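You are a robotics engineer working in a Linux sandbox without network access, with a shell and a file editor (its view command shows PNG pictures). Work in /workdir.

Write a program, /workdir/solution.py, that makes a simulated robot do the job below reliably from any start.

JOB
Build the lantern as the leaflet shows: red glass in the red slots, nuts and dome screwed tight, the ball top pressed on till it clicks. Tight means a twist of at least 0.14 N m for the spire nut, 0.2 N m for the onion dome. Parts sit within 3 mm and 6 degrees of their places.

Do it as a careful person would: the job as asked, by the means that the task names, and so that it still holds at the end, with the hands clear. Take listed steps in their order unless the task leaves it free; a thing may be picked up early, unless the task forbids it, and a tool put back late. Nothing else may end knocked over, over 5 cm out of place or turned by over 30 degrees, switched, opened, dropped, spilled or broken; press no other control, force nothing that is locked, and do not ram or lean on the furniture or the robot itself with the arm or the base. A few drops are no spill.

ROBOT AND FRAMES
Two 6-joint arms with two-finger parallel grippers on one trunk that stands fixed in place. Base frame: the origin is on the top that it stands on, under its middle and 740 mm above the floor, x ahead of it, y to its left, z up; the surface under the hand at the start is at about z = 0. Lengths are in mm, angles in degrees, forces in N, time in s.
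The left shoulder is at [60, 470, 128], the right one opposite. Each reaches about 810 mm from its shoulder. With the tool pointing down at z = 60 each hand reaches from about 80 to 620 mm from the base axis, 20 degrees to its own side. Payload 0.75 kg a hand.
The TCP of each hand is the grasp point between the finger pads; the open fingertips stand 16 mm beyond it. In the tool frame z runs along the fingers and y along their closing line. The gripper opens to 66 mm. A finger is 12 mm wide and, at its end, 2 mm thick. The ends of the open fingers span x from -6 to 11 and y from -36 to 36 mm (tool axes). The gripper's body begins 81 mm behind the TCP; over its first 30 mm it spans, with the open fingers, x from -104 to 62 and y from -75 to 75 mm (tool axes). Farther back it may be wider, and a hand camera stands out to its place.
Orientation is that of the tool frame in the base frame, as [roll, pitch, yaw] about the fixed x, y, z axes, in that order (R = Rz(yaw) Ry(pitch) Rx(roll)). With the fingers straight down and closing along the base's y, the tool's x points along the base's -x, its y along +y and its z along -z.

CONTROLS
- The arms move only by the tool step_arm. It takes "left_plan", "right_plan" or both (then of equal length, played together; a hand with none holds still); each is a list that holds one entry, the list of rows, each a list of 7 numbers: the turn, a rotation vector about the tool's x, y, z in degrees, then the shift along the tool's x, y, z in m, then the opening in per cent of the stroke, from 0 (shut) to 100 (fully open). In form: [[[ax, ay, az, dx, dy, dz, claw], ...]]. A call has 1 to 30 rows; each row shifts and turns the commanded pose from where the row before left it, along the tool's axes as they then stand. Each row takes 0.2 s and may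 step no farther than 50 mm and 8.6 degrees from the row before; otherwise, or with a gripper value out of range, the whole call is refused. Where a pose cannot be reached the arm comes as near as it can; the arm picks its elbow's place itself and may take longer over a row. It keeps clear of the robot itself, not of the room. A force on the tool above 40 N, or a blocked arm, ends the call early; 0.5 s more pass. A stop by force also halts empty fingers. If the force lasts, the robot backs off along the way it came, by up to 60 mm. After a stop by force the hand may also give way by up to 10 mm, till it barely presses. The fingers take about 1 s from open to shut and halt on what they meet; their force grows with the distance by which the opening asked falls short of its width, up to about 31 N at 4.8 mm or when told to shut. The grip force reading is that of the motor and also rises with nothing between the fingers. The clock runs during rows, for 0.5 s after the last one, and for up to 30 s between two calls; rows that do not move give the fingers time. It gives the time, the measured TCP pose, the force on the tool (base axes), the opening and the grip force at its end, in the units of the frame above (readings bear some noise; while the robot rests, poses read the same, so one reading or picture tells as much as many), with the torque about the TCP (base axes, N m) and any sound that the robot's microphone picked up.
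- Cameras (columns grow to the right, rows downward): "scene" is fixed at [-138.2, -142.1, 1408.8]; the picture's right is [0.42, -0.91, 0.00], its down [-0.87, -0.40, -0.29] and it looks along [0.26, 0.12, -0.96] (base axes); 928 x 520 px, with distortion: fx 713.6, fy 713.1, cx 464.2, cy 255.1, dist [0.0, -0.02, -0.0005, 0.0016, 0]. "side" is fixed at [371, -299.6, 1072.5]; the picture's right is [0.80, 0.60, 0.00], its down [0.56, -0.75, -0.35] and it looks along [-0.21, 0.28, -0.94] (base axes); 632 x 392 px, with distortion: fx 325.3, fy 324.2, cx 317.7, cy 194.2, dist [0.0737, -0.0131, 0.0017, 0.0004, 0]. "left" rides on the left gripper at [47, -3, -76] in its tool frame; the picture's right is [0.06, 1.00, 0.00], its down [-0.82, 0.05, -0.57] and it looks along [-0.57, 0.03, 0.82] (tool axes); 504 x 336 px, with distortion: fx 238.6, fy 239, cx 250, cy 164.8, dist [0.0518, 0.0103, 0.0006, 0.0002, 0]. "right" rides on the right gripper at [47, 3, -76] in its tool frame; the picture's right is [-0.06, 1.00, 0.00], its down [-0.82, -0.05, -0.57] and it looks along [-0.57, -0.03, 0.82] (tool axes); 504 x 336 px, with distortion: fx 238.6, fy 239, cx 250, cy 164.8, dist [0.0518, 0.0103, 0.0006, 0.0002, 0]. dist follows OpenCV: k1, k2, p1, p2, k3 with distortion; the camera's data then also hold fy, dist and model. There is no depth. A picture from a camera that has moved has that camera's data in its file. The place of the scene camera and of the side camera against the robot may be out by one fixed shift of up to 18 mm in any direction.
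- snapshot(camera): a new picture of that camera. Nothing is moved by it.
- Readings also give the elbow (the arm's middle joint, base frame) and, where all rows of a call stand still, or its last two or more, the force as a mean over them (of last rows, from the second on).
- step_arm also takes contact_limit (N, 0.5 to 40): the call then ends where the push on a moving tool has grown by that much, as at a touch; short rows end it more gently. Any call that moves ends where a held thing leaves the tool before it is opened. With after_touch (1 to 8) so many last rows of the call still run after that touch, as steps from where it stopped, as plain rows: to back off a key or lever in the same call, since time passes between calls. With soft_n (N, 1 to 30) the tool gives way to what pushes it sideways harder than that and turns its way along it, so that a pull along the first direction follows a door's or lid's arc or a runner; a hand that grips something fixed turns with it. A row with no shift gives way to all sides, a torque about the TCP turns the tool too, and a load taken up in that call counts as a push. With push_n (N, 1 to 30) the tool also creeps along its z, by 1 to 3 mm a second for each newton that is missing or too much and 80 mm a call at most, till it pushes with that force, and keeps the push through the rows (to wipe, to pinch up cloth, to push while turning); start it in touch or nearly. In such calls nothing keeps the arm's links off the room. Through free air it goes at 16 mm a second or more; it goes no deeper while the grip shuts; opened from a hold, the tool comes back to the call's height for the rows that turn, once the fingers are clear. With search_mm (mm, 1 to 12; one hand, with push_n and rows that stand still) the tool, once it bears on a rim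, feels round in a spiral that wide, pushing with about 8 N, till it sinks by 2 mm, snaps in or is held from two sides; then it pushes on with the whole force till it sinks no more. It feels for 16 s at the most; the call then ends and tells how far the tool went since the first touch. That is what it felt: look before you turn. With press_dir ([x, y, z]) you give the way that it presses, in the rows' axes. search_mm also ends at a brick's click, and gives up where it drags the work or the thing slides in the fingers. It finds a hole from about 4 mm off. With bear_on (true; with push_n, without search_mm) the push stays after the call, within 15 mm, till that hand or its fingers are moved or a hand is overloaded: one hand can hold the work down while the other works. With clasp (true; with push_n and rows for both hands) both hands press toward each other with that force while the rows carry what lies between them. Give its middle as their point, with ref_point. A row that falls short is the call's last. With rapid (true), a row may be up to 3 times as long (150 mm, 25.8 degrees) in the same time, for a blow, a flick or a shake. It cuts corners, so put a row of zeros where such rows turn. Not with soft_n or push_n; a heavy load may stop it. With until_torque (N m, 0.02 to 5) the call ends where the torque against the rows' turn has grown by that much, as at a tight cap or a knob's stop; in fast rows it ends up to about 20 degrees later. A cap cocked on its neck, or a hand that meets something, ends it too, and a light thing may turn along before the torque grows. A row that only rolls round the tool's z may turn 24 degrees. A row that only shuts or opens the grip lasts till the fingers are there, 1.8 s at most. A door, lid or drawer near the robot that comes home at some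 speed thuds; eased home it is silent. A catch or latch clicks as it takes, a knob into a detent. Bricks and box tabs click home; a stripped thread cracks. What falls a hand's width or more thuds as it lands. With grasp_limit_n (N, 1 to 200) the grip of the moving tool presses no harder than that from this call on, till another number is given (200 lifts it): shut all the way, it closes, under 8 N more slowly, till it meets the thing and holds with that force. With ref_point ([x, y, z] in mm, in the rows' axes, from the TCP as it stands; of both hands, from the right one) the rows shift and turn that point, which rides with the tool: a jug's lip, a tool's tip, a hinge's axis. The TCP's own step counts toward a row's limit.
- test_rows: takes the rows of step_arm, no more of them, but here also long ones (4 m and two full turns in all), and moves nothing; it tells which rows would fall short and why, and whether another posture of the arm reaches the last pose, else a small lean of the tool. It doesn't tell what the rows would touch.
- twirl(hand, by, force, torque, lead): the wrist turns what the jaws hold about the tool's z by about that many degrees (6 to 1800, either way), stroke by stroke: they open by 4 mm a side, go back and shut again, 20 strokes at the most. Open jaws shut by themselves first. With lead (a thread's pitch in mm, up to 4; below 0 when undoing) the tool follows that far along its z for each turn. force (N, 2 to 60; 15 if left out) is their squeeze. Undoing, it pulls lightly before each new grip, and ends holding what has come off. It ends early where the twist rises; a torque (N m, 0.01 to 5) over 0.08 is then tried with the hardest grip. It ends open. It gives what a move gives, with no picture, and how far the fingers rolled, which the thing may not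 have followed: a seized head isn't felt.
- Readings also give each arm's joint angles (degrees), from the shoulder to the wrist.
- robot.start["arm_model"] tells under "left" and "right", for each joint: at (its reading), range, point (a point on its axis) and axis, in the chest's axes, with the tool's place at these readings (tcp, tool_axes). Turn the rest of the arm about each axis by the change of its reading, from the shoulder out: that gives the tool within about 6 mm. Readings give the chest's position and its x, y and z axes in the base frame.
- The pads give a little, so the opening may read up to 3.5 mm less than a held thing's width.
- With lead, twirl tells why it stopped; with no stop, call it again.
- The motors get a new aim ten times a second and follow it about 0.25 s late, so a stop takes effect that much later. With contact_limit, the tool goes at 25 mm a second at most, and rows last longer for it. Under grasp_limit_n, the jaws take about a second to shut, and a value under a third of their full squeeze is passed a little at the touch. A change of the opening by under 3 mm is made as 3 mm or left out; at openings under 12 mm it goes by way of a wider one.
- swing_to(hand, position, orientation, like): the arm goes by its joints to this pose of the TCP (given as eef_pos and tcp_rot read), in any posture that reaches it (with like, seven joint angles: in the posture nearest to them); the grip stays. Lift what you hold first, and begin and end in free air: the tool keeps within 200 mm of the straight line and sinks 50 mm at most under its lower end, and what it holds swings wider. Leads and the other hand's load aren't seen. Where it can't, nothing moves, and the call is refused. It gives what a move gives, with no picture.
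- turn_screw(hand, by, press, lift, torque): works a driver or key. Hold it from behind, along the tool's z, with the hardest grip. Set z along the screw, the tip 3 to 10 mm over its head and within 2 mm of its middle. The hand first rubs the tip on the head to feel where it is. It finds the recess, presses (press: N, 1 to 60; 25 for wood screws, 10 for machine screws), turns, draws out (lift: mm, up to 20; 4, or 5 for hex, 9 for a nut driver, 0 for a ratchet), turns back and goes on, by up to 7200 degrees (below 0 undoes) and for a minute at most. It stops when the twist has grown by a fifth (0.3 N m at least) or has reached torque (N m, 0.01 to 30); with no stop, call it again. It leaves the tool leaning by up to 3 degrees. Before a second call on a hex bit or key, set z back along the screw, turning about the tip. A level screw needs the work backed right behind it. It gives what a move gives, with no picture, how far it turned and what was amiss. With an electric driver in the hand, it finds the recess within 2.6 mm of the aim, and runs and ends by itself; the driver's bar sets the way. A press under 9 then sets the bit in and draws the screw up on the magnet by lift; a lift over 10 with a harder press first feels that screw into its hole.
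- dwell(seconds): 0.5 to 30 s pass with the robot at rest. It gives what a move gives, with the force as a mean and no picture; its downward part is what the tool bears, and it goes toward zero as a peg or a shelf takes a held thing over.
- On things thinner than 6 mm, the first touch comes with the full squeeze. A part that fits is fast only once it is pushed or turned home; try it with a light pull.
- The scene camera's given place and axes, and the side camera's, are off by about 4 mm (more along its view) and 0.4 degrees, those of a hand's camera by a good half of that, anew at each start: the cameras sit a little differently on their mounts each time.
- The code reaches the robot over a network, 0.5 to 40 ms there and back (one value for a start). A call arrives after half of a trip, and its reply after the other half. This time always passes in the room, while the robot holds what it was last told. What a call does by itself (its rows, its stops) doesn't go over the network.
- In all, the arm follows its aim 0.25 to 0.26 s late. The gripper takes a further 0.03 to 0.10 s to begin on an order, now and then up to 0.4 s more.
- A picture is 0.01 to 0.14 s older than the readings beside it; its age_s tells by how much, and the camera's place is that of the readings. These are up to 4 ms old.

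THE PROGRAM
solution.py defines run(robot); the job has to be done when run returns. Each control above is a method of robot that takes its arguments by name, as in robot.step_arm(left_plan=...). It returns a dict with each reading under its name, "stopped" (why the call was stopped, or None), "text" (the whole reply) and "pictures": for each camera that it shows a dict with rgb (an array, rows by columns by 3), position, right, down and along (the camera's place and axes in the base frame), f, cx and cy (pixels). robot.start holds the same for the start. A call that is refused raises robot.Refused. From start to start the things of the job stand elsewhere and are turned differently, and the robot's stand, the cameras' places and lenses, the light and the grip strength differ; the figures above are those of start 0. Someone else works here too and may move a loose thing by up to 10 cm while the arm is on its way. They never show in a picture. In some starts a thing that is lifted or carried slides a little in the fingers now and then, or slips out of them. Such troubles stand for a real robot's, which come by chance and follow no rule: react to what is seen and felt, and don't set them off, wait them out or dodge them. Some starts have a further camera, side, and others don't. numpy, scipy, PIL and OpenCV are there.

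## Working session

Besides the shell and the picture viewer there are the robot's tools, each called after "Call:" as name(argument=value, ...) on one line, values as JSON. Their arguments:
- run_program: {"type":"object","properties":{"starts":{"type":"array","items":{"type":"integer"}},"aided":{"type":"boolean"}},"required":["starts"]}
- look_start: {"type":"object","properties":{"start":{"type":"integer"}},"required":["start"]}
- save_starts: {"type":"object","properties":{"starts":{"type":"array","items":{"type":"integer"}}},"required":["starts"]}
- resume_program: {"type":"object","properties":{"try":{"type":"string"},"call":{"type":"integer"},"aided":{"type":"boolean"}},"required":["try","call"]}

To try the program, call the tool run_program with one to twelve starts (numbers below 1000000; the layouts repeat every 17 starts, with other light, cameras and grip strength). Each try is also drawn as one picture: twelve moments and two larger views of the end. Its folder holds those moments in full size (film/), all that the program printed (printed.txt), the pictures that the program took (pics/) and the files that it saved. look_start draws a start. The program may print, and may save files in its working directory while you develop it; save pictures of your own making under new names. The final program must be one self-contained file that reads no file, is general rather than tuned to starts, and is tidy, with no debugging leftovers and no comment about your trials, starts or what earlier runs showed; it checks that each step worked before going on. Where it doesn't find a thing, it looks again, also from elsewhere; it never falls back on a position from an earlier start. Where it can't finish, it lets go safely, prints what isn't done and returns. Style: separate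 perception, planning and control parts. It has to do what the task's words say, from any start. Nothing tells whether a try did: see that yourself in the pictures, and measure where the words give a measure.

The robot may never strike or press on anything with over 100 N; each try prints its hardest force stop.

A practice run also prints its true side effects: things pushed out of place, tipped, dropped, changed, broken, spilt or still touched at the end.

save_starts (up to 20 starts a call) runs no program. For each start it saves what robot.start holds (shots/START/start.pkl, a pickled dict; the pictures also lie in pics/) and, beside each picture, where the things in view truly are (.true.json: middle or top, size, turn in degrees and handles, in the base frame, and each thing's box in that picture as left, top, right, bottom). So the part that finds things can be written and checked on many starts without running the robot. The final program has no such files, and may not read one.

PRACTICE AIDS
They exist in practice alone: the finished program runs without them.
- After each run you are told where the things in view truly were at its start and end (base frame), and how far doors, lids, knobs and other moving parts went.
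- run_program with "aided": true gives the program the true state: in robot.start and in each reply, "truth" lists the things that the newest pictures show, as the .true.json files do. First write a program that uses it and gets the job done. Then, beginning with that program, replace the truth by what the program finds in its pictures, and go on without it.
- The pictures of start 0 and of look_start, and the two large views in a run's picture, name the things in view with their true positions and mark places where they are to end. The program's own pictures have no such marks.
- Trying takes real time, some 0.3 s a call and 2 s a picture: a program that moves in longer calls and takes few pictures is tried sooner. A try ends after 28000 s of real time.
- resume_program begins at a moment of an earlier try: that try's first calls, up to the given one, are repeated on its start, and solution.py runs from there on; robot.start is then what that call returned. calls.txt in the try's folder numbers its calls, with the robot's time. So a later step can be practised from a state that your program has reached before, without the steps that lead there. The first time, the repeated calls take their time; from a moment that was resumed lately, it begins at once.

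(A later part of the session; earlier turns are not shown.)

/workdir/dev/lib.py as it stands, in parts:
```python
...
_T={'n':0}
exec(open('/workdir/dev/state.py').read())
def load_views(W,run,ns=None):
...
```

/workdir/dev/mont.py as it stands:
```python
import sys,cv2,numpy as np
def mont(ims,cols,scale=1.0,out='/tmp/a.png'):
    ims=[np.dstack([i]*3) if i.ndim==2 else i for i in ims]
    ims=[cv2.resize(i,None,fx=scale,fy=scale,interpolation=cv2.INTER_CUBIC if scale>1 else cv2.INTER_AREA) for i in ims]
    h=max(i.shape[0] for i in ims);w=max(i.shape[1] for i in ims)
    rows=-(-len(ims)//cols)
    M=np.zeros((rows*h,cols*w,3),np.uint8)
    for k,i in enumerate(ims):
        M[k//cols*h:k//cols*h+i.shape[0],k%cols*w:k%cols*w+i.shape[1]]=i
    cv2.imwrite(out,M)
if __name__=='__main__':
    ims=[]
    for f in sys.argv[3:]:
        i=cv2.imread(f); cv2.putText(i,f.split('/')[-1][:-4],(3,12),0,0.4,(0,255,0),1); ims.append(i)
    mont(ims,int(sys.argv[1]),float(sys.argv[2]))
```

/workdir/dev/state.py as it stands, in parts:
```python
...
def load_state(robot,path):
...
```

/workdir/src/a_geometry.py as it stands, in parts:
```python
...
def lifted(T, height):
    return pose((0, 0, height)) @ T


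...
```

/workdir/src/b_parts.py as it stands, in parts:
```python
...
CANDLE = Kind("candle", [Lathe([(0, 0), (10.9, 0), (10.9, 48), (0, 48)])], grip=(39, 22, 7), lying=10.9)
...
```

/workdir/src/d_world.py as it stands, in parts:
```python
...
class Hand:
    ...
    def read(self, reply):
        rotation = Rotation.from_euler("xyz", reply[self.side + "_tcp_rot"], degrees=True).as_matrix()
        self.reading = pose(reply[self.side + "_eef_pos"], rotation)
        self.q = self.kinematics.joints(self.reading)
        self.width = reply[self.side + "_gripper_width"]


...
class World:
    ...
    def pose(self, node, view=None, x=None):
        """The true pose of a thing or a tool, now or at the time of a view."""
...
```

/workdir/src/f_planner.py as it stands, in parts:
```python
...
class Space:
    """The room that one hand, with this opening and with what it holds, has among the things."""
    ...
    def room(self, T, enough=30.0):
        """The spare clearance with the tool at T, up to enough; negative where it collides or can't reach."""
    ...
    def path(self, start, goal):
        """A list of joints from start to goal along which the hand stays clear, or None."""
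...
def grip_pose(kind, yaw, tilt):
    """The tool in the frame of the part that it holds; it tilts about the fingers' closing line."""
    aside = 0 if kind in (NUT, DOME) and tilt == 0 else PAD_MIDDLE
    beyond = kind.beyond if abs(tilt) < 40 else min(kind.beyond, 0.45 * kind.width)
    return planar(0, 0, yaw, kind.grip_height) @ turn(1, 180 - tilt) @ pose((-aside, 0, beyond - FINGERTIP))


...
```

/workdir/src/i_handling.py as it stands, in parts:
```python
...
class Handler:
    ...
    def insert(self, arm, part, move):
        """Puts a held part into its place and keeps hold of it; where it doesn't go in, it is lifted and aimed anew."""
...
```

```bash
cd /workdir/runs/018_start24 && python3 ../../dev/mont.py 2 0.8 f0711_nut.jpg f0714_nut.jpg f0721_nut.jpg f0798_nut.jpg; sed -n 60,102p printed.txt | cut -c1-220; sed -n 654,678p printed.txt | cut -c1-200; sed -n 704,716p printed.txt | cut -c1-200
```

```text
[69 178s] fit 67 nut match 0.52 n 80 cost 2.08 d [ 0.37 -1.36 -1.09 -8.1   0.07  0.01]
[69 178s] fit 69 nut match 0.48 n 70 cost 6.27 d [ 1.   -0.27  0.63 -0.81  0.07  0.  ]
[69 178s] spot 0.99 [ 442.5 -122.5    9.5]
[74 192s] identify [ 442.5 -122.5    9.5] [('socket', (0.4), 1), ('candle', (0.42), 1), ('candle', (0.42), 0), ('dome', (0.17), 1), ('ball', (0.69), 1), ('nut', (0.82), 0), ('nut', (0.67), 1)]
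[74 192s] fit 74 nut match 0.30 n 70 cost 3.33 d [ 0.74 -1.22  1.52 -1.98  0.01  0.01]
[74 192s] fit 72 nut match 0.33 n 67 cost 1.43 d [0.29 0.93 1.79 0.96 0.02 0.  ]
[74 192s] spot 0.99 [ 392.5 -142.5   11. ]
[78 200s] identify [ 392.5 -142.5   11. ] [('socket', (0.3), 1), ('candle', (0.39), 1), ('candle', (0.34), 0), ('dome', (0.12), 1), ('ball', (0.85), 1), ('nut', (0.85), 1), ('nut', (0.71), 0)]
[78 200s] fit 78 nut match 0.32 n 59 cost 3.54 d [ 1.1   3.59  0.1  -0.03  0.05  0.01]
[78 200s] fit 76 nut match 0.23 n 60 cost 2.38 d [-0.16 -0.52  0.43  0.03 -0.03 -0.01]
[78 200s] spot 0.93 [ 395.   -280.     13.75]
[82 205s] identify [ 395.   -280.     13.75] [('socket', (0.87), 1), ('candle', (0.59), 0), ('candle', (0.6), 1), ('dome', (0.45), 1), ('ball', (0.47), 1)]
[82 205s] fit 80 socket match 0.69 n 124 cost 0.35 d [-0.67  0.34 -0.08  0.05 -0.08  0.  ]
[82 205s] fit 82 socket match 0.72 n 129 cost 5.39 d [ 0.16  0.43 -0.57 -0.12  0.17 -0.11]
[82 205s] spot 0.88 [ 525.  -255.     9.5]
[86 214s] identify [ 525.  -255.     9.5] [('candle', (0.4), 1), ('candle', (0.42), 0), ('dome', (0.16), 1), ('ball', (0.66), 1)]
[86 214s] fit 86 ball match 0.37 n 40 cost 5.62 d [ 4.64  1.05 -0.11 -0.    0.03 -0.  ]
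[86 214s] fit 84 ball None
[86 214s] spot 0.94 [ 315.  -202.5   27.8]
[90 222s] identify [ 315.  -202.5   27.8] [('candle', (0.63), 0), ('candle', (0.59), 1), ('dome', (0.94), 1)]
[90 222s] fit 90 dome match 0.69 n 140 cost 2.18 d [-1.14  1.06  0.1   0.23 -0.16 -0.03]
[90 222s] fit 88 dome match 0.66 n 129 cost 8.70 d [ 0.99 -0.03  0.03 -0.07  0.07  0.38]
[90 222s] spot 0.98 [137.5  42.5  11. ]
[95 234s] identify [137.5  42.5  11. ] [('candle', (0.94), 1), ('candle', (0.58), 0)]
[95 234s] fit 95 candle match 0.82 n 77 cost 5.13 d [-0.69 -0.6  -0.37  0.24 -0.38 -0.  ]
[95 234s] fit 93 candle match 0.94 n 69 cost 10.06 d [ 0.43  0.38 -0.63 -0.39  0.13 -3.31]
[95 234s] panels [ 0.4   0.29  0.31 -0.02 -0.03 -0.04]
[95 234s] FOUND base False [266.53 -10.39  63.35] 74.52 1.00
[95 234s] FOUND leaflet False [565.   0. 135.] -2.00 1.00
[95 234s] FOUND column rack False [207.09 334.6   16.  ] 92.79 1.00
[95 234s] FOUND panel rack False [391.12 303.38  11.1 ] 84.14 1.00
[95 234s] FOUND roof False [ 146.81 -307.93   13.97] 71.78 1.00
[95 234s] FOUND socket False [ 393.53 -279.49   13.55] -0.09 1.00
[95 234s] FOUND candle False [138.98  43.14  23.54] -3.32 1.00
[95 234s] FOUND dome False [ 315.42 -201.61   27.75] 0.32 1.00
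[95 234s] FOUND ball False [ 530.52 -252.     10.96] -0.00 1.00
[95 234s] FOUND nut False [ 394.73 -138.9    13.55] 0.01 1.00
[95 234s] FOUND nut False [ 440.89 -122.21    9.36] -0.37 -0.00
[95 234s] FOUND nut False [421.93 -39.51   8.99] -173.45 -0.00
[95 234s] left [-1.32  0.49 -0.16  1.55 -2.48 -1.14 -0.07 -0.22  1.33] [ 0.21 -0.5  -3.13 -0.19  0.06  0.04]
[95 234s] right [-1.29  0.04  0.39  1.12  1.22  1.19  0.09 -0.44  0.9 ] [ 0.81 -0.84 -7.73 -0.03  0.23  0.14]
[95 234s] walls 682 -580 reds [0, 2, 4] [10, 12, 11]
[95 234s] CHECKPOINT found call 95
[556 834s] move nut right 3.93 tilt 52.00 direct False [140.   115.     1.98]
[559 849s] fit 559 nut match 0.34 n 77 cost 3.83 d [-0.13  0.87  0.31  2.53 -0.21 -0.  ]
[560 851s] settle 18 [-1.03  0.07  0.66  0.18 -0.04  0.06] [0. 0. 0. 0. 0. 0.]
[561 852s] settle 8 [-0.35  0.44  0.81  0.24 -0.29  0.2 ] [ 0.72 -0.05 -0.33 -0.05  0.01 -0.04]
[562 852s] fit 562 nut match 0.34 n 101 cost 4.21 d [ 0.45 -1.11 -0.53 -0.31  0.38  0.01]
[563 854s] settle 4 [-0.73  0.04 -0.17  0.11  0.16  0.16] [ 0.72 -0.05 -0.33 -0.05  0.01 -0.04]
[564 855s] settle 0.50 [-0.74 -0.01 -2.14 -0.12  0.35  0.27] [ 1.23 -0.08 -0.25 -0.09 -0.04 -0.13]
[565 856s] settle 0.10 [ 0.23  0.02 -0.45 -0.13  0.26 -0.13] [ 1.75 -0.07  0.83 -0.05 -0.14 -0.29]
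[566 857s] gripped nut 18.00 24.90
[567 858s] lifted 18.00 [ 453.7  -122.06   42.37]
[569 867s] settle 12.00 [-0.06 -0.26  0.43  0.05 -0.38  0.04] [0. 0. 0. 0. 0. 0.]
[570 867s] fit 570 nut match 0.70 n 88 cost 11.26 d [ 2.5   0.66 -0.67 -0.2  -2.48 -0.04]
[570 867s] held 0.70 18.00 [ 2.36  0.43 -0.62 -0.16 -2.48 -0.05] spread 0.55
[571 869s] settle 8.50 [-1.11 -0.37 -0.47  0.06  0.04  0.21] [0. 0. 0. 0. 0. 0.]
[572 870s] settle 5.50 [ 0.39  0.11  1.22 -0.12  0.15 -0.23] [ 0.77  0.26  0.24 -0.02 -0.01 -0.13]
[573 871s] settle 3.00 [ 0.6   1.67  2.53  0.32 -0.19  0.17] [ 0.5   0.18 -0.37  0.02 -0.06  0.01]
[574 872s] settle 2.60 [-0.65 -0.48 -0.95  0.18  0.08  0.35] [ 0.08 -0.99 -1.64 -0.08 -0.   -0.09]
[575 872s] settle 2.20 [ 0.98 -1.12 -1.35 -0.05 -0.05 -0.19] [ 0.54 -0.66 -1.16 -0.13 -0.03 -0.3 ]
[576 873s] settle 1.80 [ 1.73  0.4   0.42 -0.25  0.01 -0.37] [-0.15  0.13 -0.49 -0.12 -0.01 -0.19]
[577 874s] settle 1.40 [-0.17  0.39 -0.35  0.16 -0.02 -0.13] [-1.36 -0.15 -0.7  -0.04 -0.01  0.03]
[578 876s] sink -2 reached 0.96 [-0.5   0.95  2.96  0.55 -0.11  0.16] [1.4, -1.9, 5.2]
[581 878s] fit 581 nut match 0.43 n 88 cost 0.18 d [-0.52  0.53 -0.12 -0.02 -0.02 -0.  ]
[581 878s] placed nut 0.43 [-0.51  0.53 -0.05 -0.02 -0.02  0.  ]
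no arm can bring this nut to that place
[581 878s] move roof right 2.15 tilt -20.00 direct True [266.2  -10.07 112.4 ]
[604 912s] move nut left 3.34 tilt 0.00 direct True [283.07  49.87 116.43]
[607 923s] fit 607 nut match 0.69 n 72 cost 3.62 d [-1.14 -0.11  0.16 -0.2   0.48 -0.01]
[608 925s] settle 18 [ 0.86  0.07  1.36  0.08 -0.12 -0.21] [0. 0. 0. 0. 0. 0.]
[609 926s] settle 8 [-0.49  0.37  0.41  0.08 -0.09 -0.35] [-0.6  -0.05 -0.68 -0.02  0.04  0.12]
[610 926s] fit 610 nut match 0.78 n 92 cost 5.78 d [-0.14  0.14 -0.2  -0.32  0.99 -0.03]
[611 928s] settle 4 [-0.8   0.72 -0.52  0.19  0.01  0.04] [-0.6  -0.05 -0.68 -0.02  0.04  0.12]
[612 929s] settle 0.50 [-1.08 -1.04  0.92 -0.21  0.02 -0.07] [-0.04 -0.56 -0.42 -0.08  0.03  0.1 ]
[613 930s] settle 0.10 [-0.35  0.19  0.   -0.1   0.02 -0.08] [ 0.72  0.17 -0.88 -0.02  0.03  0.14]
[614 932s] gripped nut 17.80 25.30
[615 933s] lifted 17.80 [139.54 112.56  25.  ]
[617 938s] settle 21.60 [-0.03  1.33 -0.14  0.12 -0.18 -0.08] [0. 0. 0. 0. 0. 0.]
[618 938s] fit 618 base match 0.73 n 200 cost 1.13 d [-0.33 -0.1   0.12  0.    0.01 -0.01]
[618 938s] fit 618 roof match 0.91 n 156 cost 11.42 d [ 0.3   1.07 -0.34 -0.18 -0.15 -0.01]
```

View /tmp/a.png

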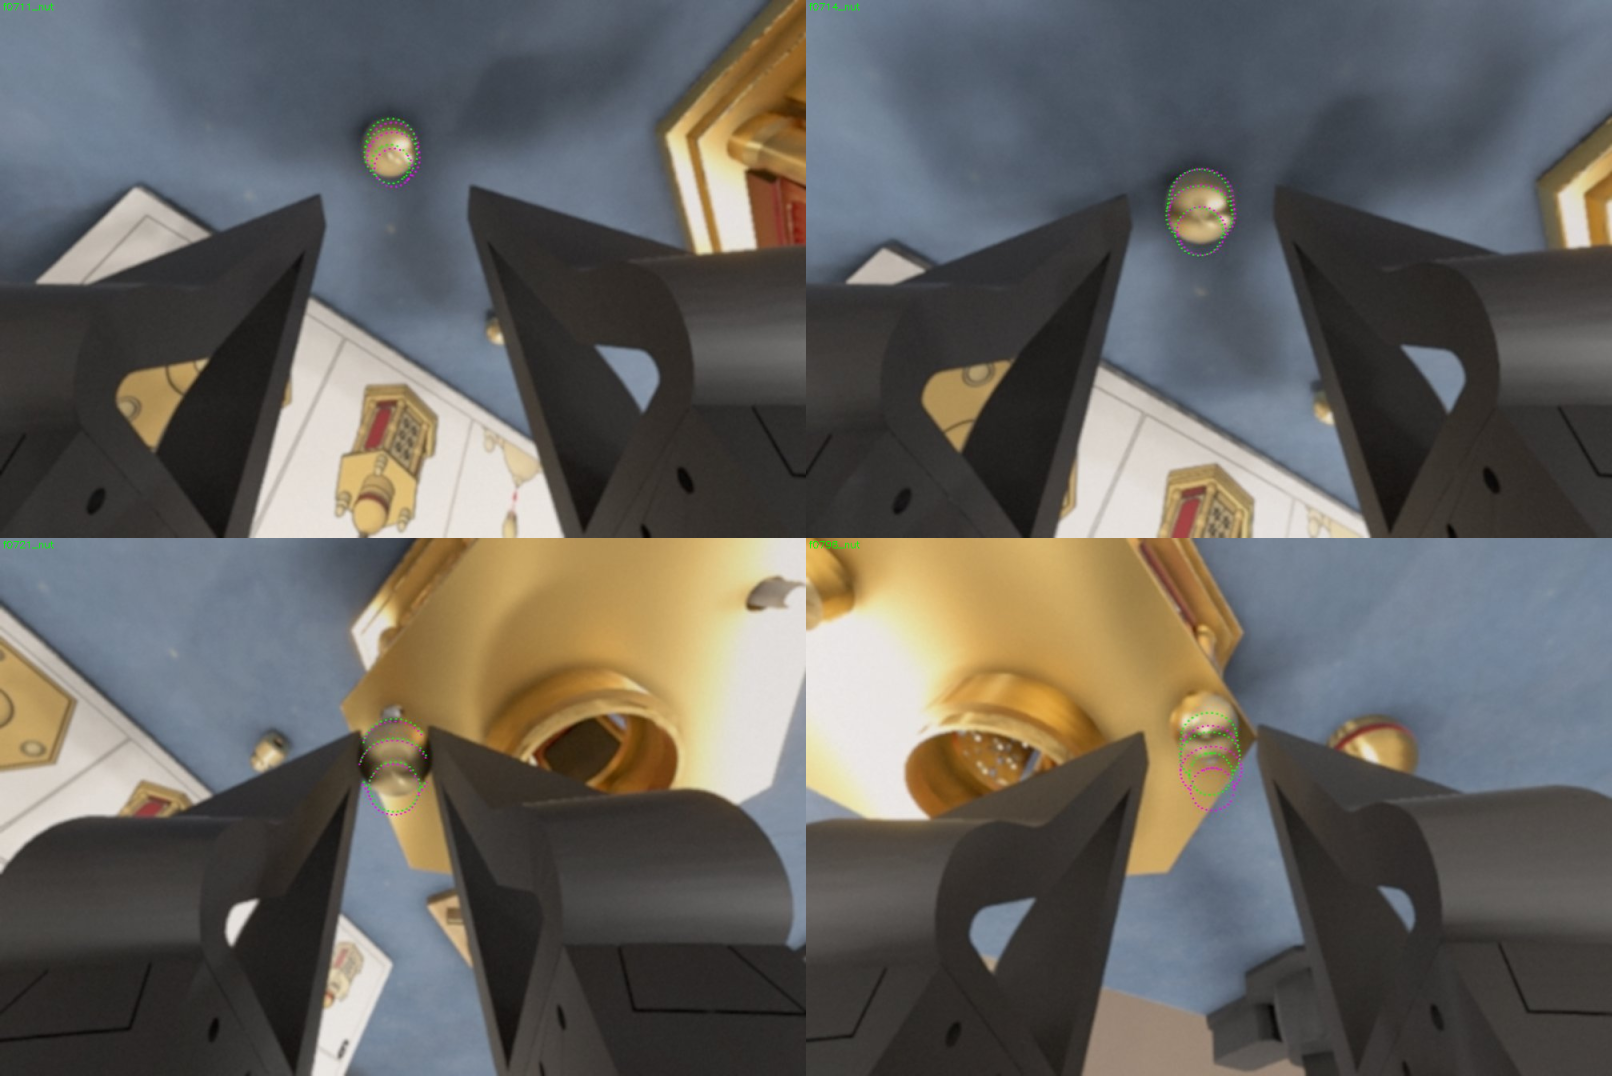

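```bash
cd /workdir/runs/018_start24 && python3 - <<'E'
import sys; sys.path.insert(0,'/workdir/dev')
from mont import *
ims=[]
for n in (371,379,382,390,399,419):
    i=cv2.imread(f'f{n:04d}_panel.jpg')[60:420,300:720]; cv2.putText(i,str(n),(3,14),0,.5,(0,255,0),1); ims.append(i)
mont(ims,3,1.3)
E
```

```text
(no output)
```

View /tmp/a.png

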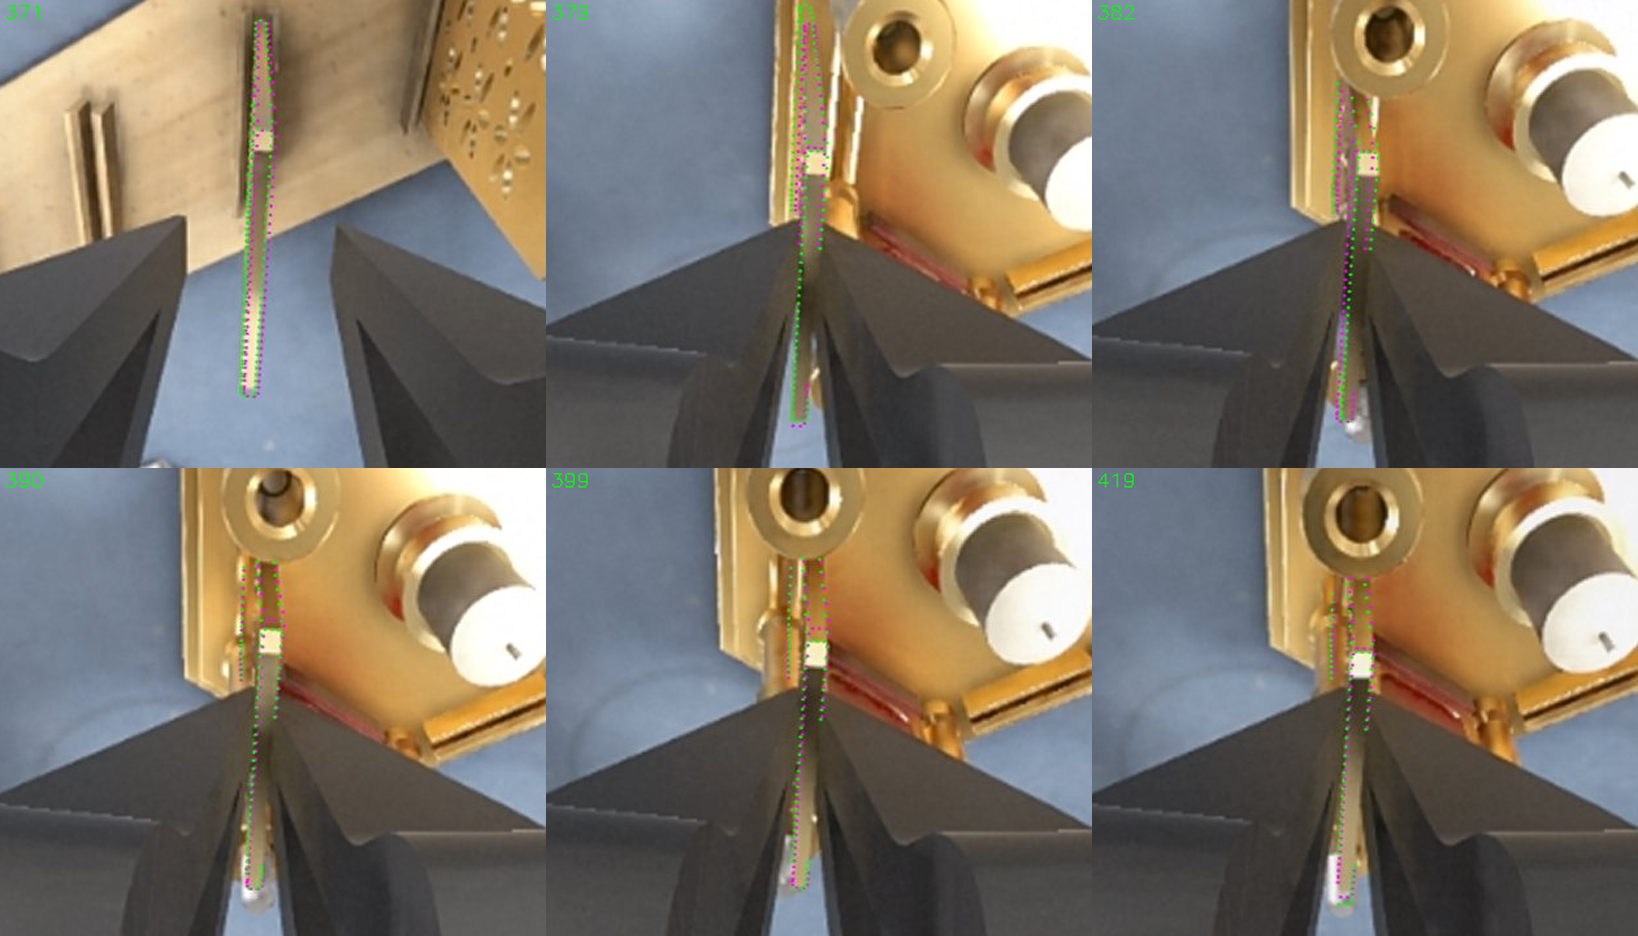

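```bash
cd /workdir && grep -n -E "DONE|TROUBLE|move|stopped|REPLY" runs/018_start21/printed.txt | cut -c1-250 | head -50
```

```text
105:[113 260s] move socket right 4.09 tilt -10.00 direct True [291.07 -32.67  16.22]
130:[137 297s] DONE 1 socket [290.95 -32.21  30.65] TRUE candle socket [287.0, -30.0, 30.0] yaw 53.0 tilt 0 z [16.0, 44.0]
132:[137 297s] move candle right 1.31 tilt 0.00 direct True [291.22 -32.78  27.14]
158:[162 330s] DONE 2 candle [290.72 -33.77  50.87] TRUE short candle [287.0, -31.0, 57.0] yaw 116.0 tilt 0 z [28.0, 85.0]
160:[162 330s] move column right 1.77 tilt 28.00 direct True [290.19 -95.02  16.1 ]
200:[198 374s] DONE 3 column [289.61 -94.79  63.73] TRUE lantern column [287.0, -93.0, 64.0] yaw -105.0 tilt 0 z [16.0, 112.0]
202:[198 374s] move column right 3.06 tilt 36.00 direct True [344.19 -64.3   16.34]
308:[293 472s] TROUBLE the column doesn't go into its place [345.3  -61.9  183.88] ['insert'] TRUE lantern column [346.0, -56.0, 184.0] yaw -106.0 tilt 2 z [136.0, 232.0]
382:[359 537s] REPLY step_arm right hand out of reach, approached as far as the arm can: row 2 (row 2: the arm can't take that pose from this posture; short by 6.0 mm and 2.0 degrees)
386:[362 543s] REPLY step_arm stopped in row 1 (right hand): the held thing left the tool; the commanded pose is now the measured one
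387:The right arm stopped: stopped in row 1 (right hand): the held thing left the tool; the commanded pose is now the measured one
389:[363 544s] TROUBLE the column is not in the right hand [253.57 -22.34 101.5 ] ['insert', 'slide_home', 'sink', 'check_width'] TRUE lantern column [287.0, -93.0, 64.0] yaw -103.0 tilt 0 z [16.0, 112.0]
410:[434 658s] move column left 2.80 tilt 28.00 direct True [343.82 -64.23  16.33]
524:[537 762s] TROUBLE the column doesn't go into its place [344.74 -63.51 191.46] ['insert'] TRUE lantern column [345.0, -63.0, 191.0] yaw -89.0 tilt 4 z [142.0, 239.0]
624:[627 848s] TROUBLE the column doesn't go into its place [346.54 -66.89 188.91] ['insert'] TRUE lantern column [346.0, -65.0, 188.0] yaw -89.0 tilt 1 z [140.0, 236.0]
715:[709 939s] REPLY step_arm stopped in row 5 (left hand): the force on the tool passed its limit at 48 N (the readings are from after the stop); the commanded pose is now the measured one
716:The left arm stopped: stopped in row 5 (left hand): the force on the tool passed its limit at 48 N (the readings are from after the stop); the commanded pose is now the measured one
719:[712 945s] REPLY step_arm stopped in row 10 (left hand): the force on the tool passed its limit at 53 N (the readings are from after the stop); the commanded pose is now the measured one
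720:The left arm stopped: stopped in row 10 (left hand): the force on the tool passed its limit at 53 N (the readings are from after the stop); the commanded pose is now the measured one
743:[729 968s] DONE 4 column [343.64 -60.92  64.42] TRUE lantern column [341.0, -60.0, 64.0] yaw -68.0 tilt 0 z [16.0, 112.0]
745:[729 968s] move column left 1.40 tilt 20.00 direct True [236.01 -62.98  15.99]
773:[754 1004s] DONE 5 column [236.56 -62.84  62.95] TRUE lantern column [234.0, -61.0, 64.0] yaw -120.0 tilt 0 z [16.0, 112.0]
775:[754 1004s] move column left 1.57 tilt 10.00 direct True [344.88  -0.77  16.31]
802:[778 1037s] DONE 6 column [344.87  -2.06  64.61] TRUE lantern column [342.0, 2.0, 64.0] yaw -105.0 tilt 0 z [16.0, 112.0]
804:[778 1037s] move column left 1.01 tilt 0.00 direct True [237.38  -0.67  15.98]
831:[802 1070s] DONE 7 column [237.26  -1.78  62.41] TRUE lantern column [234.0, 1.0, 64.0] yaw -135.0 tilt 0 z [16.0, 112.0]
```

```bash
cd /workdir && sed -n 160,262p runs/018_start21/printed.txt | grep -v settle | cut -c1-170; echo ...; sed -n 410,460p runs/018_start21/printed.txt | grep -v settle | cut -c1-170; tail -12 runs/018_start21/printed.txt | cut -c1-200
```

```text
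[162 330s] move column right 1.77 tilt 28.00 direct True [290.19 -95.02  16.1 ]
[164 335s] fit 164 column rack match 0.76 n 69 cost 21.59 d [-0.14 -1.85  0.12 -0.09 -0.01  0.05]
[164 335s] fit 164 column match 0.71 n 88 cost 4.82 d [ 0.19  1.64 -0.87 -0.05  0.3  -0.01]
[167 338s] fit 167 column rack match 0.66 n 33 cost 2.76 d [-0.03 -0.53 -0.15  0.03 -0.01  0.04]
[167 338s] fit 167 column match 0.74 n 154 cost 5.24 d [-0.95 -0.47 -0.58 -0.32  0.75  0.04]
[174 346s] gripped column 14.90 33.10
[175 347s] lifted 14.90 [270.29 116.88  48.64]
[178 352s] fit 178 base match 0.80 n 384 cost 1.61 d [ 0.1  -0.29 -0.01 -0.05  0.05  0.03]
[178 352s] fit 178 column match 0.67 n 176 cost 7.49 d [-1.8  -0.65  0.53 -0.72  1.09 -0.1 ]
[178 352s] held 0.67 14.90 [-1.8  -0.7   0.47 -0.62  1.07 -0.19] spread 0.71
[182 357s] sink 69.40 reached 75.90 [ 2.58  3.85  6.5   0.82 -0.42 -0.15] [3.3, 6.7, 11.7]
[183 358s] sink 65.40 reached 75.91 [ 4.56  6.15 10.51  1.36 -0.87 -0.2 ] [5.3, 6.5, 13.1]
[186 360s] fit 186 base match 0.81 n 379 cost 0.96 d [ 0.12 -0.12 -0.09 -0.03  0.05  0.03]
[186 360s] fit 186 column match 0.66 n 176 cost 4.21 d [-2.29  1.09  0.2   0.56  1.7   0.02]
[186 360s] held 0.66 14.90 [-4.17  0.23  0.64 -0.06  2.75 -0.16] spread 0.64
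[192 366s] sink 69.40 reached 69.07 [-1.06  0.73 -0.33  0.03 -0.03  0.46] [-0.1, 0.4, 5.7]
[195 371s] sink -4.00 reached 0.13 [-0.18  1.33  4.13  0.3   0.02  0.09] [-1.9, -1.8, 10.5]
[198 374s] fit 198 base match 0.70 n 546 cost 0.78 d [ 0.01  0.    0.15 -0.01  0.03 -0.1 ]
[198 374s] fit 198 column match 0.85 n 99 cost 0.20 d [-0.21  0.18 -0.47  0.09  0.1  -0.  ]
[198 374s] placed column 0.85 [-0.19  0.17 -0.44  0.08  0.1   0.  ]
[198 374s] DONE 3 column [289.61 -94.79  63.73] TRUE lantern column [287.0, -93.0, 64.0] yaw -105.0 tilt 0 z [16.0, 112.0]
[198 374s] CHECKPOINT done3 call 198
[198 374s] move column right 3.06 tilt 36.00 direct True [344.19 -64.3   16.34]
[200 378s] fit 200 column rack match 0.83 n 48 cost 3.60 d [-0.26 -0.53 -0.28 -0.01  0.08 -0.16]
[200 378s] fit 200 column match 0.81 n 79 cost 3.22 d [ 0.2   1.03 -0.58 -0.4   0.43 -0.01]
[203 381s] fit 203 column rack match 0.85 n 75 cost 0.30 d [ 0.    0.17  0.   -0.01  0.    0.03]
[203 381s] fit 203 column match 0.72 n 172 cost 0.49 d [ 0.31  0.22 -0.06 -0.03  0.18 -0.  ]
[210 389s] gripped column 13.00 33.30
[211 390s] lifted 13.00 [272.45 167.67  56.54]
[214 394s] fit 214 base match 0.73 n 47 cost 2.46 d [-0.    0.36 -0.15 -0.05  0.01  0.13]
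[214 394s] fit 214 column match 0.64 n 157 cost 13.10 d [-2.59  3.54  1.92  1.16 -1.07  0.31] LOOSE
[214 394s] held 0.64 13.00 [-2.64  3.25  1.92  1.08 -1.04  0.43] spread 0.67
[220 401s] sink 103.60 reached 110.48 [ 3.01  4.05  6.88  0.93 -0.63 -0.1 ] [4.8, 8.0, 12.4]
[221 402s] sink 99.60 reached 110.36 [ 4.35  5.37 10.76  1.32 -0.96 -0.16] [6.2, 8.7, 17.6]
[224 404s] fit 224 base match 0.72 n 46 cost 1.39 d [ 0.01  0.29 -0.02 -0.04  0.    0.09]
[224 404s] fit 224 column match 0.60 n 157 cost 11.98 d [-5.36  2.11  0.72  1.08  2.92  0.09]
[224 404s] held 0.60 12.70 [-8.01  5.14  2.52  2.12  1.89  0.57] spread 0.71
[228 409s] sink 103.60 reached 110.69 [ 2.86  3.98  7.09  1.18 -0.6  -0.03] [2.6, 4.9, 10.2]
[229 410s] sink 99.60 reached 110.47 [ 3.79  5.03 10.87  1.52 -0.81 -0.03] [5.1, 7.2, 16.4]
[232 412s] fit 232 base match 0.78 n 23 cost 0.73 d [-0.15  0.16 -0.12 -0.02 -0.01  0.05]
[232 412s] fit 232 column match 0.55 n 161 cost 7.96 d [-5.03  1.63  0.78  0.75  2.78  0.02]
[232 412s] held 0.55 12.70 [-13.02   6.57   3.4    2.88   4.66   0.62] spread 0.71
[237 417s] sink 103.60 reached 110.83 [ 2.16  4.3   7.23  1.   -0.76  0.05] [4.4, 5.9, 12.1]
[238 418s] sink 99.60 reached 110.69 [ 3.07  5.93 11.09  1.52 -1.07 -0.05] [5.2, 6.5, 15.2]
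[241 420s] fit 241 base match 0.76 n 19 cost 0.62 d [-0.2   0.04 -0.17 -0.   -0.01  0.01]
[241 420s] fit 241 column match 0.49 n 160 cost 6.10 d [-4.67  1.3   0.43  0.8   2.92  0.  ]
[241 420s] held 0.49 12.70 [-17.67   7.82   4.1    3.66   7.57   0.65] spread 0.74
[245 425s] sink 103.60 reached 110.57 [ 2.94  3.31  6.97  1.11 -0.57 -0.04] [3.6, 4.4, 10.9]
[246 426s] sink 99.60 reached 110.34 [ 3.57  4.43 10.74  1.48 -0.72 -0.06] [3.6, 5.3, 13.3]
[249 428s] fit 249 base None
[249 428s] fit 249 column match 0.49 n 159 cost 8.28 d [-4.87  1.66  0.73  0.73  2.48  0.05]
[249 428s] held 0.49 12.70 [-22.42   9.23   5.38   4.39  10.05   0.73] spread 0.75
...
[434 658s] move column left 2.80 tilt 28.00 direct True [343.82 -64.23  16.33]
[436 663s] fit 436 column rack match 0.68 n 72 cost 0.68 d [-0.06  0.18 -0.01 -0.11  0.   -0.04]
[436 663s] fit 436 column match 0.74 n 81 cost 2.75 d [-0.46  1.13  0.55 -0.47  0.02  0.  ]
[439 666s] fit 439 column rack match 0.48 n 105 cost 2.49 d [ 0.02 -0.18 -0.42 -0.01 -0.09 -0.1 ]
[439 666s] fit 439 column match 0.72 n 173 cost 5.05 d [ 1.06  0.3   0.92  0.31 -0.29 -0.01]
[442 670s] gripped column 14.90 33.50
[443 672s] lifted 14.90 [269.4  216.69  56.19]
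[446 676s] fit 446 base None
[446 676s] fit 446 column match 0.71 n 174 cost 10.06 d [ 4.36  3.55  1.82  1.76 -1.85 -0.06]
[446 676s] held 0.71 14.90 [ 4.26  3.46  1.57  1.72 -1.89 -0.11] spread 0.65
[453 683s] sink 103.60 reached 110.02 [-0.2  -1.26  6.42 -0.36 -0.3   0.09] [13.3, -24.0, 9.7]
[454 684s] sink 99.60 reached 110.06 [-0.11 -1.42 10.46 -0.72 -0.48  0.09] [11.9, -21.2, 10.8]
[457 686s] fit 457 base None
[457 686s] fit 457 column match 0.69 n 176 cost 1.20 d [ 1.08  0.73  0.36  0.34 -0.38 -0.01]
[457 686s] held 0.69 14.90 [ 5.28  4.16  1.95  2.04 -2.29 -0.13] spread 0.64
[465 694s] sink 103.60 reached 110.31 [ 1.04 -0.14  6.71 -0.54 -0.38  0.04] [11.5, -21.6, 10.5]
[466 695s] sink 99.60 reached 110.25 [ 1.19 -0.29 10.65 -0.76 -0.6  -0.11] [10.8, -19.6, 11.2]
[469 697s] fit 469 base None
[469 697s] fit 469 column match 0.68 n 175 cost 0.15 d [ 0.5   0.3   0.09  0.17 -0.24 -0.  ]
[469 697s] held 0.68 14.90 [ 5.76  4.46  2.06  2.21 -2.53 -0.14] spread 0.65
[473 702s] sink 103.60 reached 110.50 [ 0.94 -0.51  6.9  -0.51 -0.03  0.19] [12.3, -23.1, 9.6]
[474 703s] sink 99.60 reached 110.56 [ 1.3  -0.66 10.96 -0.91 -0.32  0.43] [8.4, -17.5, 8.7]
[477 705s] fit 477 base None
[477 705s] fit 477 column match 0.69 n 173 cost 0.17 d [ 0.5   0.35  0.04  0.22 -0.29 -0.01]
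[477 705s] held 0.69 14.90 [ 6.25  4.81  2.12  2.42 -2.83 -0.15] spread 0.66
[798 1065s] settle 15.40 [ 0.4  -1.29  0.51 -0.5  -0.09 -0.18] [ 0.8   0.13  0.4  -0.25 -0.06 -0.07]
[799 1067s] sink -4.00 reached -2.15 [ 0.46 -1.79  1.85 -0.89 -0.18 -0.18] [3.0, -7.1, 7.8]
[802 1070s] fit 802 base match 0.73 n 683 cost 0.81 d [ 0.04 -0.15 -0.01  0.01 -0.06  0.  ]
[802 1070s] fit 802 column match 0.54 n 115 cost 2.13 d [-0.31 -0.34 -1.66  0.51 -0.34  0.  ]
[802 1070s] placed column 0.54 [-0.28 -0.32 -1.59  0.5  -0.34 -0.  ]
[802 1070s] DONE 7 column [237.26  -1.78  62.41] TRUE lantern column [234.0, 1.0, 64.0] yaw -135.0 tilt 0 z [16.0, 112.0]
[802 1070s] CHECKPOINT done7 call 802
no arm can bring this column to that place
Stopped: no column can be brought to its place.
Not fitted: column, panel, panel, panel, panel, panel, panel, roof, dome, ball, nut, nut, nut
[803 1076s] CHECKPOINT end call 803
[803 1076s] real 2355.06 cpu 160.08
```

```bash
cd /workdir/runs/018_start21 && sed -n 203,218p printed.txt | cut -c1-160; python3 - <<'E'
import sys; sys.path.insert(0,'/workdir/dev')
from mont import *
ims=[]
for n in (203,214,232,178,439,446):
    i=cv2.imread(f'f{n:04d}_column.jpg')[0:480,240:780]; cv2.putText(i,str(n),(3,14),0,.5,(0,255,0),1); ims.append(i)
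mont(ims,3,1.0)
E
```

```text
[200 378s] fit 200 column rack match 0.83 n 48 cost 3.60 d [-0.26 -0.53 -0.28 -0.01  0.08 -0.16]
[200 378s] fit 200 column match 0.81 n 79 cost 3.22 d [ 0.2   1.03 -0.58 -0.4   0.43 -0.01]
[201 380s] settle 18 [ 0.57 -0.37 -5.73 -0.42  0.04  0.13] [0. 0. 0. 0. 0. 0.]
[202 381s] settle 8 [-0.05 -1.49 -5.43 -0.71  0.12  0.03] [-0.4   0.26  2.86  0.13 -0.01 -0.08]
[203 381s] fit 203 column rack match 0.85 n 75 cost 0.30 d [ 0.    0.17  0.   -0.01  0.    0.03]
[203 381s] fit 203 column match 0.72 n 172 cost 0.49 d [ 0.31  0.22 -0.06 -0.03  0.18 -0.  ]
[204 383s] settle 4 [ 0.17 -1.8  -3.58 -0.35  0.1   0.02] [-0.4   0.26  2.86  0.13 -0.01 -0.08]
[205 384s] settle 0.50 [-0.32 -0.37  2.02 -0.15 -0.37  0.02] [-0.52  1.52  4.65  0.23 -0.04 -0.09]
[206 385s] settle 0.10 [-1.5   0.68  2.72  0.08  0.16  0.03] [-0.3   1.77  3.64  0.28  0.07 -0.1 ]
[207 386s] settle -0.30 [-0.79  0.99  3.12  0.18  0.13 -0.07] [ 0.75  1.29  2.28  0.25  0.02 -0.12]
[208 386s] settle -0.70 [ 0.73  0.99  1.82  0.23 -0.05 -0.08] [ 1.31  0.6   0.72  0.2  -0.02 -0.08]
[209 387s] settle -1.10 [ 0.46 -0.03 -2.68  0.    0.27 -0.  ] [ 0.8  -0.09 -0.19  0.13 -0.01 -0.03]
[210 389s] gripped column 13.00 33.30
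[211 390s] lifted 13.00 [272.45 167.67  56.54]
[213 394s] settle 121.60 [-1.94 -1.65 -2.21 -0.19  0.41  0.04] [0. 0. 0. 0. 0. 0.]
[214 394s] fit 214 base match 0.73 n 47 cost 2.46 d [-0.    0.36 -0.15 -0.05  0.01  0.13]
```

View /tmp/a.png

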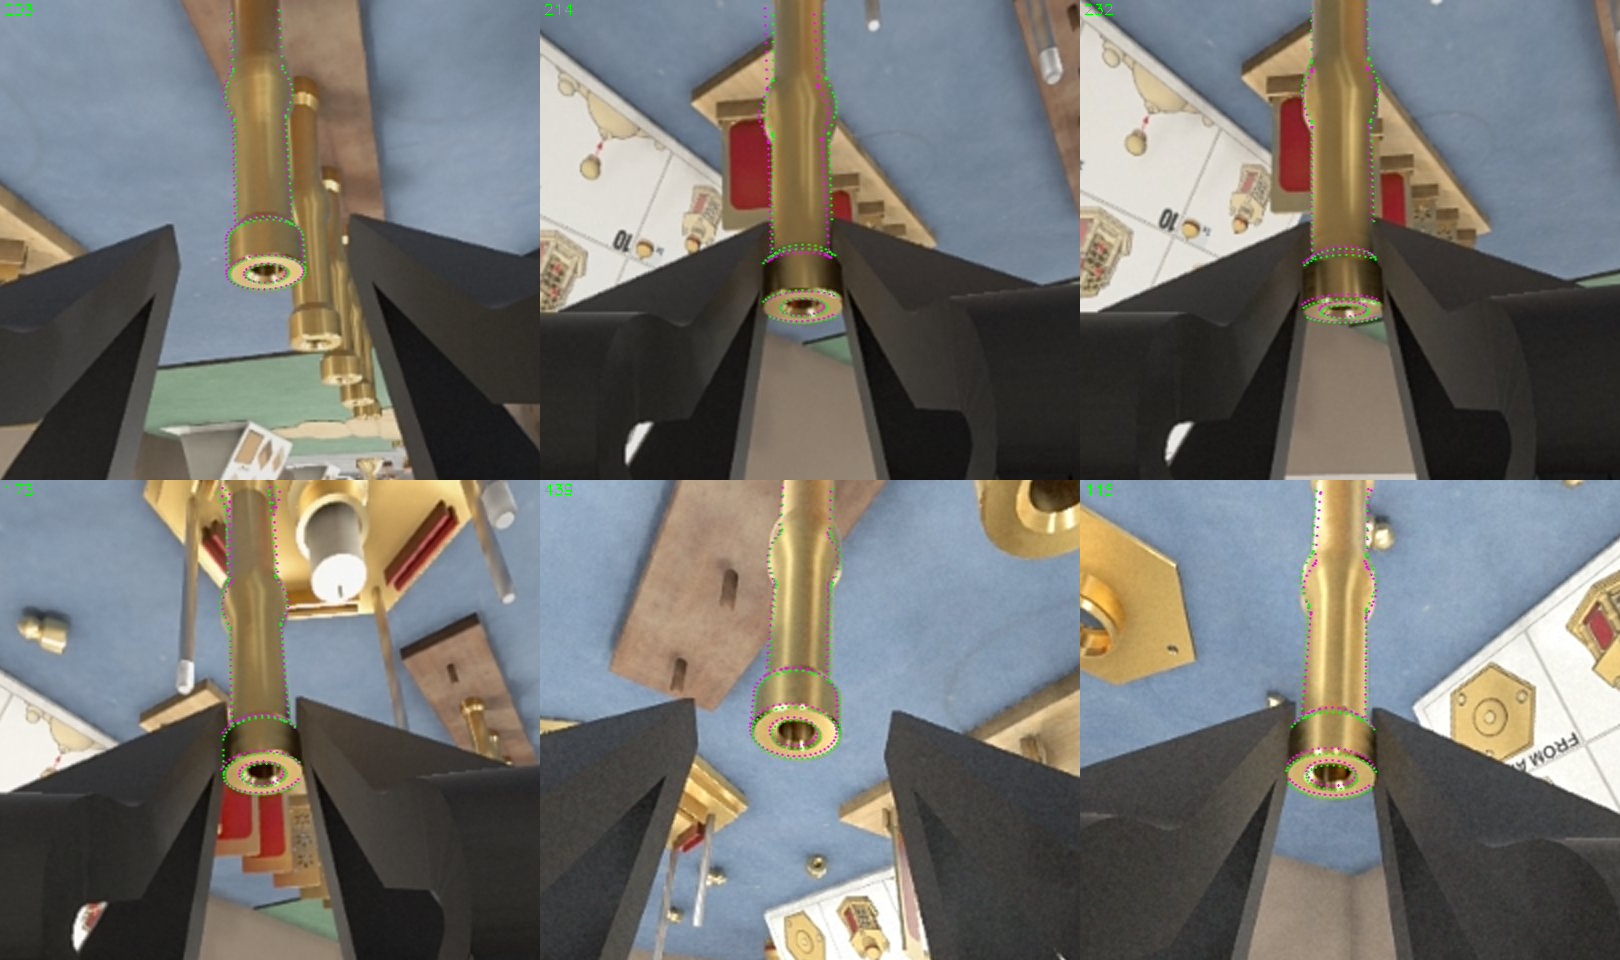

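```bash
cd /workdir && export OMP_NUM_THREADS=1 OPENBLAS_NUM_THREADS=1; grep -E "FOUND|walls|no arm|move" runs/018_start19/printed.txt | cut -c1-140; cat > /tmp/t.py <<'E'
import sys; sys.path.insert(0,'/workdir/dev')
exec(open('/workdir/dev/lib.py').read())
L,_=load_state(None,'/workdir/runs/018_start19/state_done1.pkl'); W=L.world
h=W.hands['right']; print(h.kinematics.__dict__)
c=[t for t in W.things if t.kind is CANDLE][0]; print(W.pose(c))
sp=Space(W,h,CANDLE.opening,[c],alone=True)
for tilt in (0,10,20,-10,-20,28,-28):
    out=[]
    for yaw in range(0,360,15):
        T=W.pose(c)@grip_pose(CANDLE,yaw,tilt); out.append(min(sp.room(T),sp.room(lifted(T,45))))
    print(tilt,np.array(out).round(0))
E
python3 /tmp/t.py
```

```text
[102 247s] FOUND base False [262.93 -17.97  63.18] 86.85 1.00
[102 247s] FOUND leaflet False [595.  30. 135.] -4.00 1.00
[102 247s] FOUND column rack False [269.22 242.59  15.61] 100.31 1.00
[102 247s] FOUND panel rack False [374.66 243.64  11.69] 90.69 1.00
[102 247s] FOUND roof False [ 297.57 -294.72   14.22] 90.61 1.00
[102 247s] FOUND socket False [394.52 -92.95  14.21] 0.14 1.00
[102 247s] FOUND candle False [751.76 384.2   10.81] -89.84 -0.00
[102 247s] FOUND dome False [ 429.11 -398.88   28.06] 0.27 1.00
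[102 247s] FOUND ball False [ 145.98 -108.57   10.79] 0.16 1.00
[102 247s] FOUND nut False [445.39 146.76   9.62] 75.00 0.00
[102 247s] FOUND nut False [436.44 -16.99   9.16] -122.60 -0.00
[102 247s] FOUND nut False [ 384.98 -175.24    9.02] 15.10 0.00
[102 247s] walls 734 -624 reds [0, 2, 4] [10, 12, 11]
[102 247s] move socket right 3.77 tilt -10.00 direct True [263.02 -17.87  16.38]
no arm can bring this candle to that placeTraceback (most recent call last):
  File "/tmp/t.py", line 3, in <module>
    L,_=load_state(None,'/workdir/runs/018_start19/state_done1.pkl'); W=L.world
        ~~~~~~~~~~^^^^^^^^^^^^^^^^^^^^^^^^^^^^^^^^^^^^^^^^^^^^^^^^^^
  File "<string>", line 24, in load_state
  File "/workdir/src/g_control.py", line 30, in __init__
    self.command, self.reply = self.hand.reading, robot.start
                                                  ^^^^^^^^^^^
AttributeError: 'NoneType' object has no attribute 'start'
```

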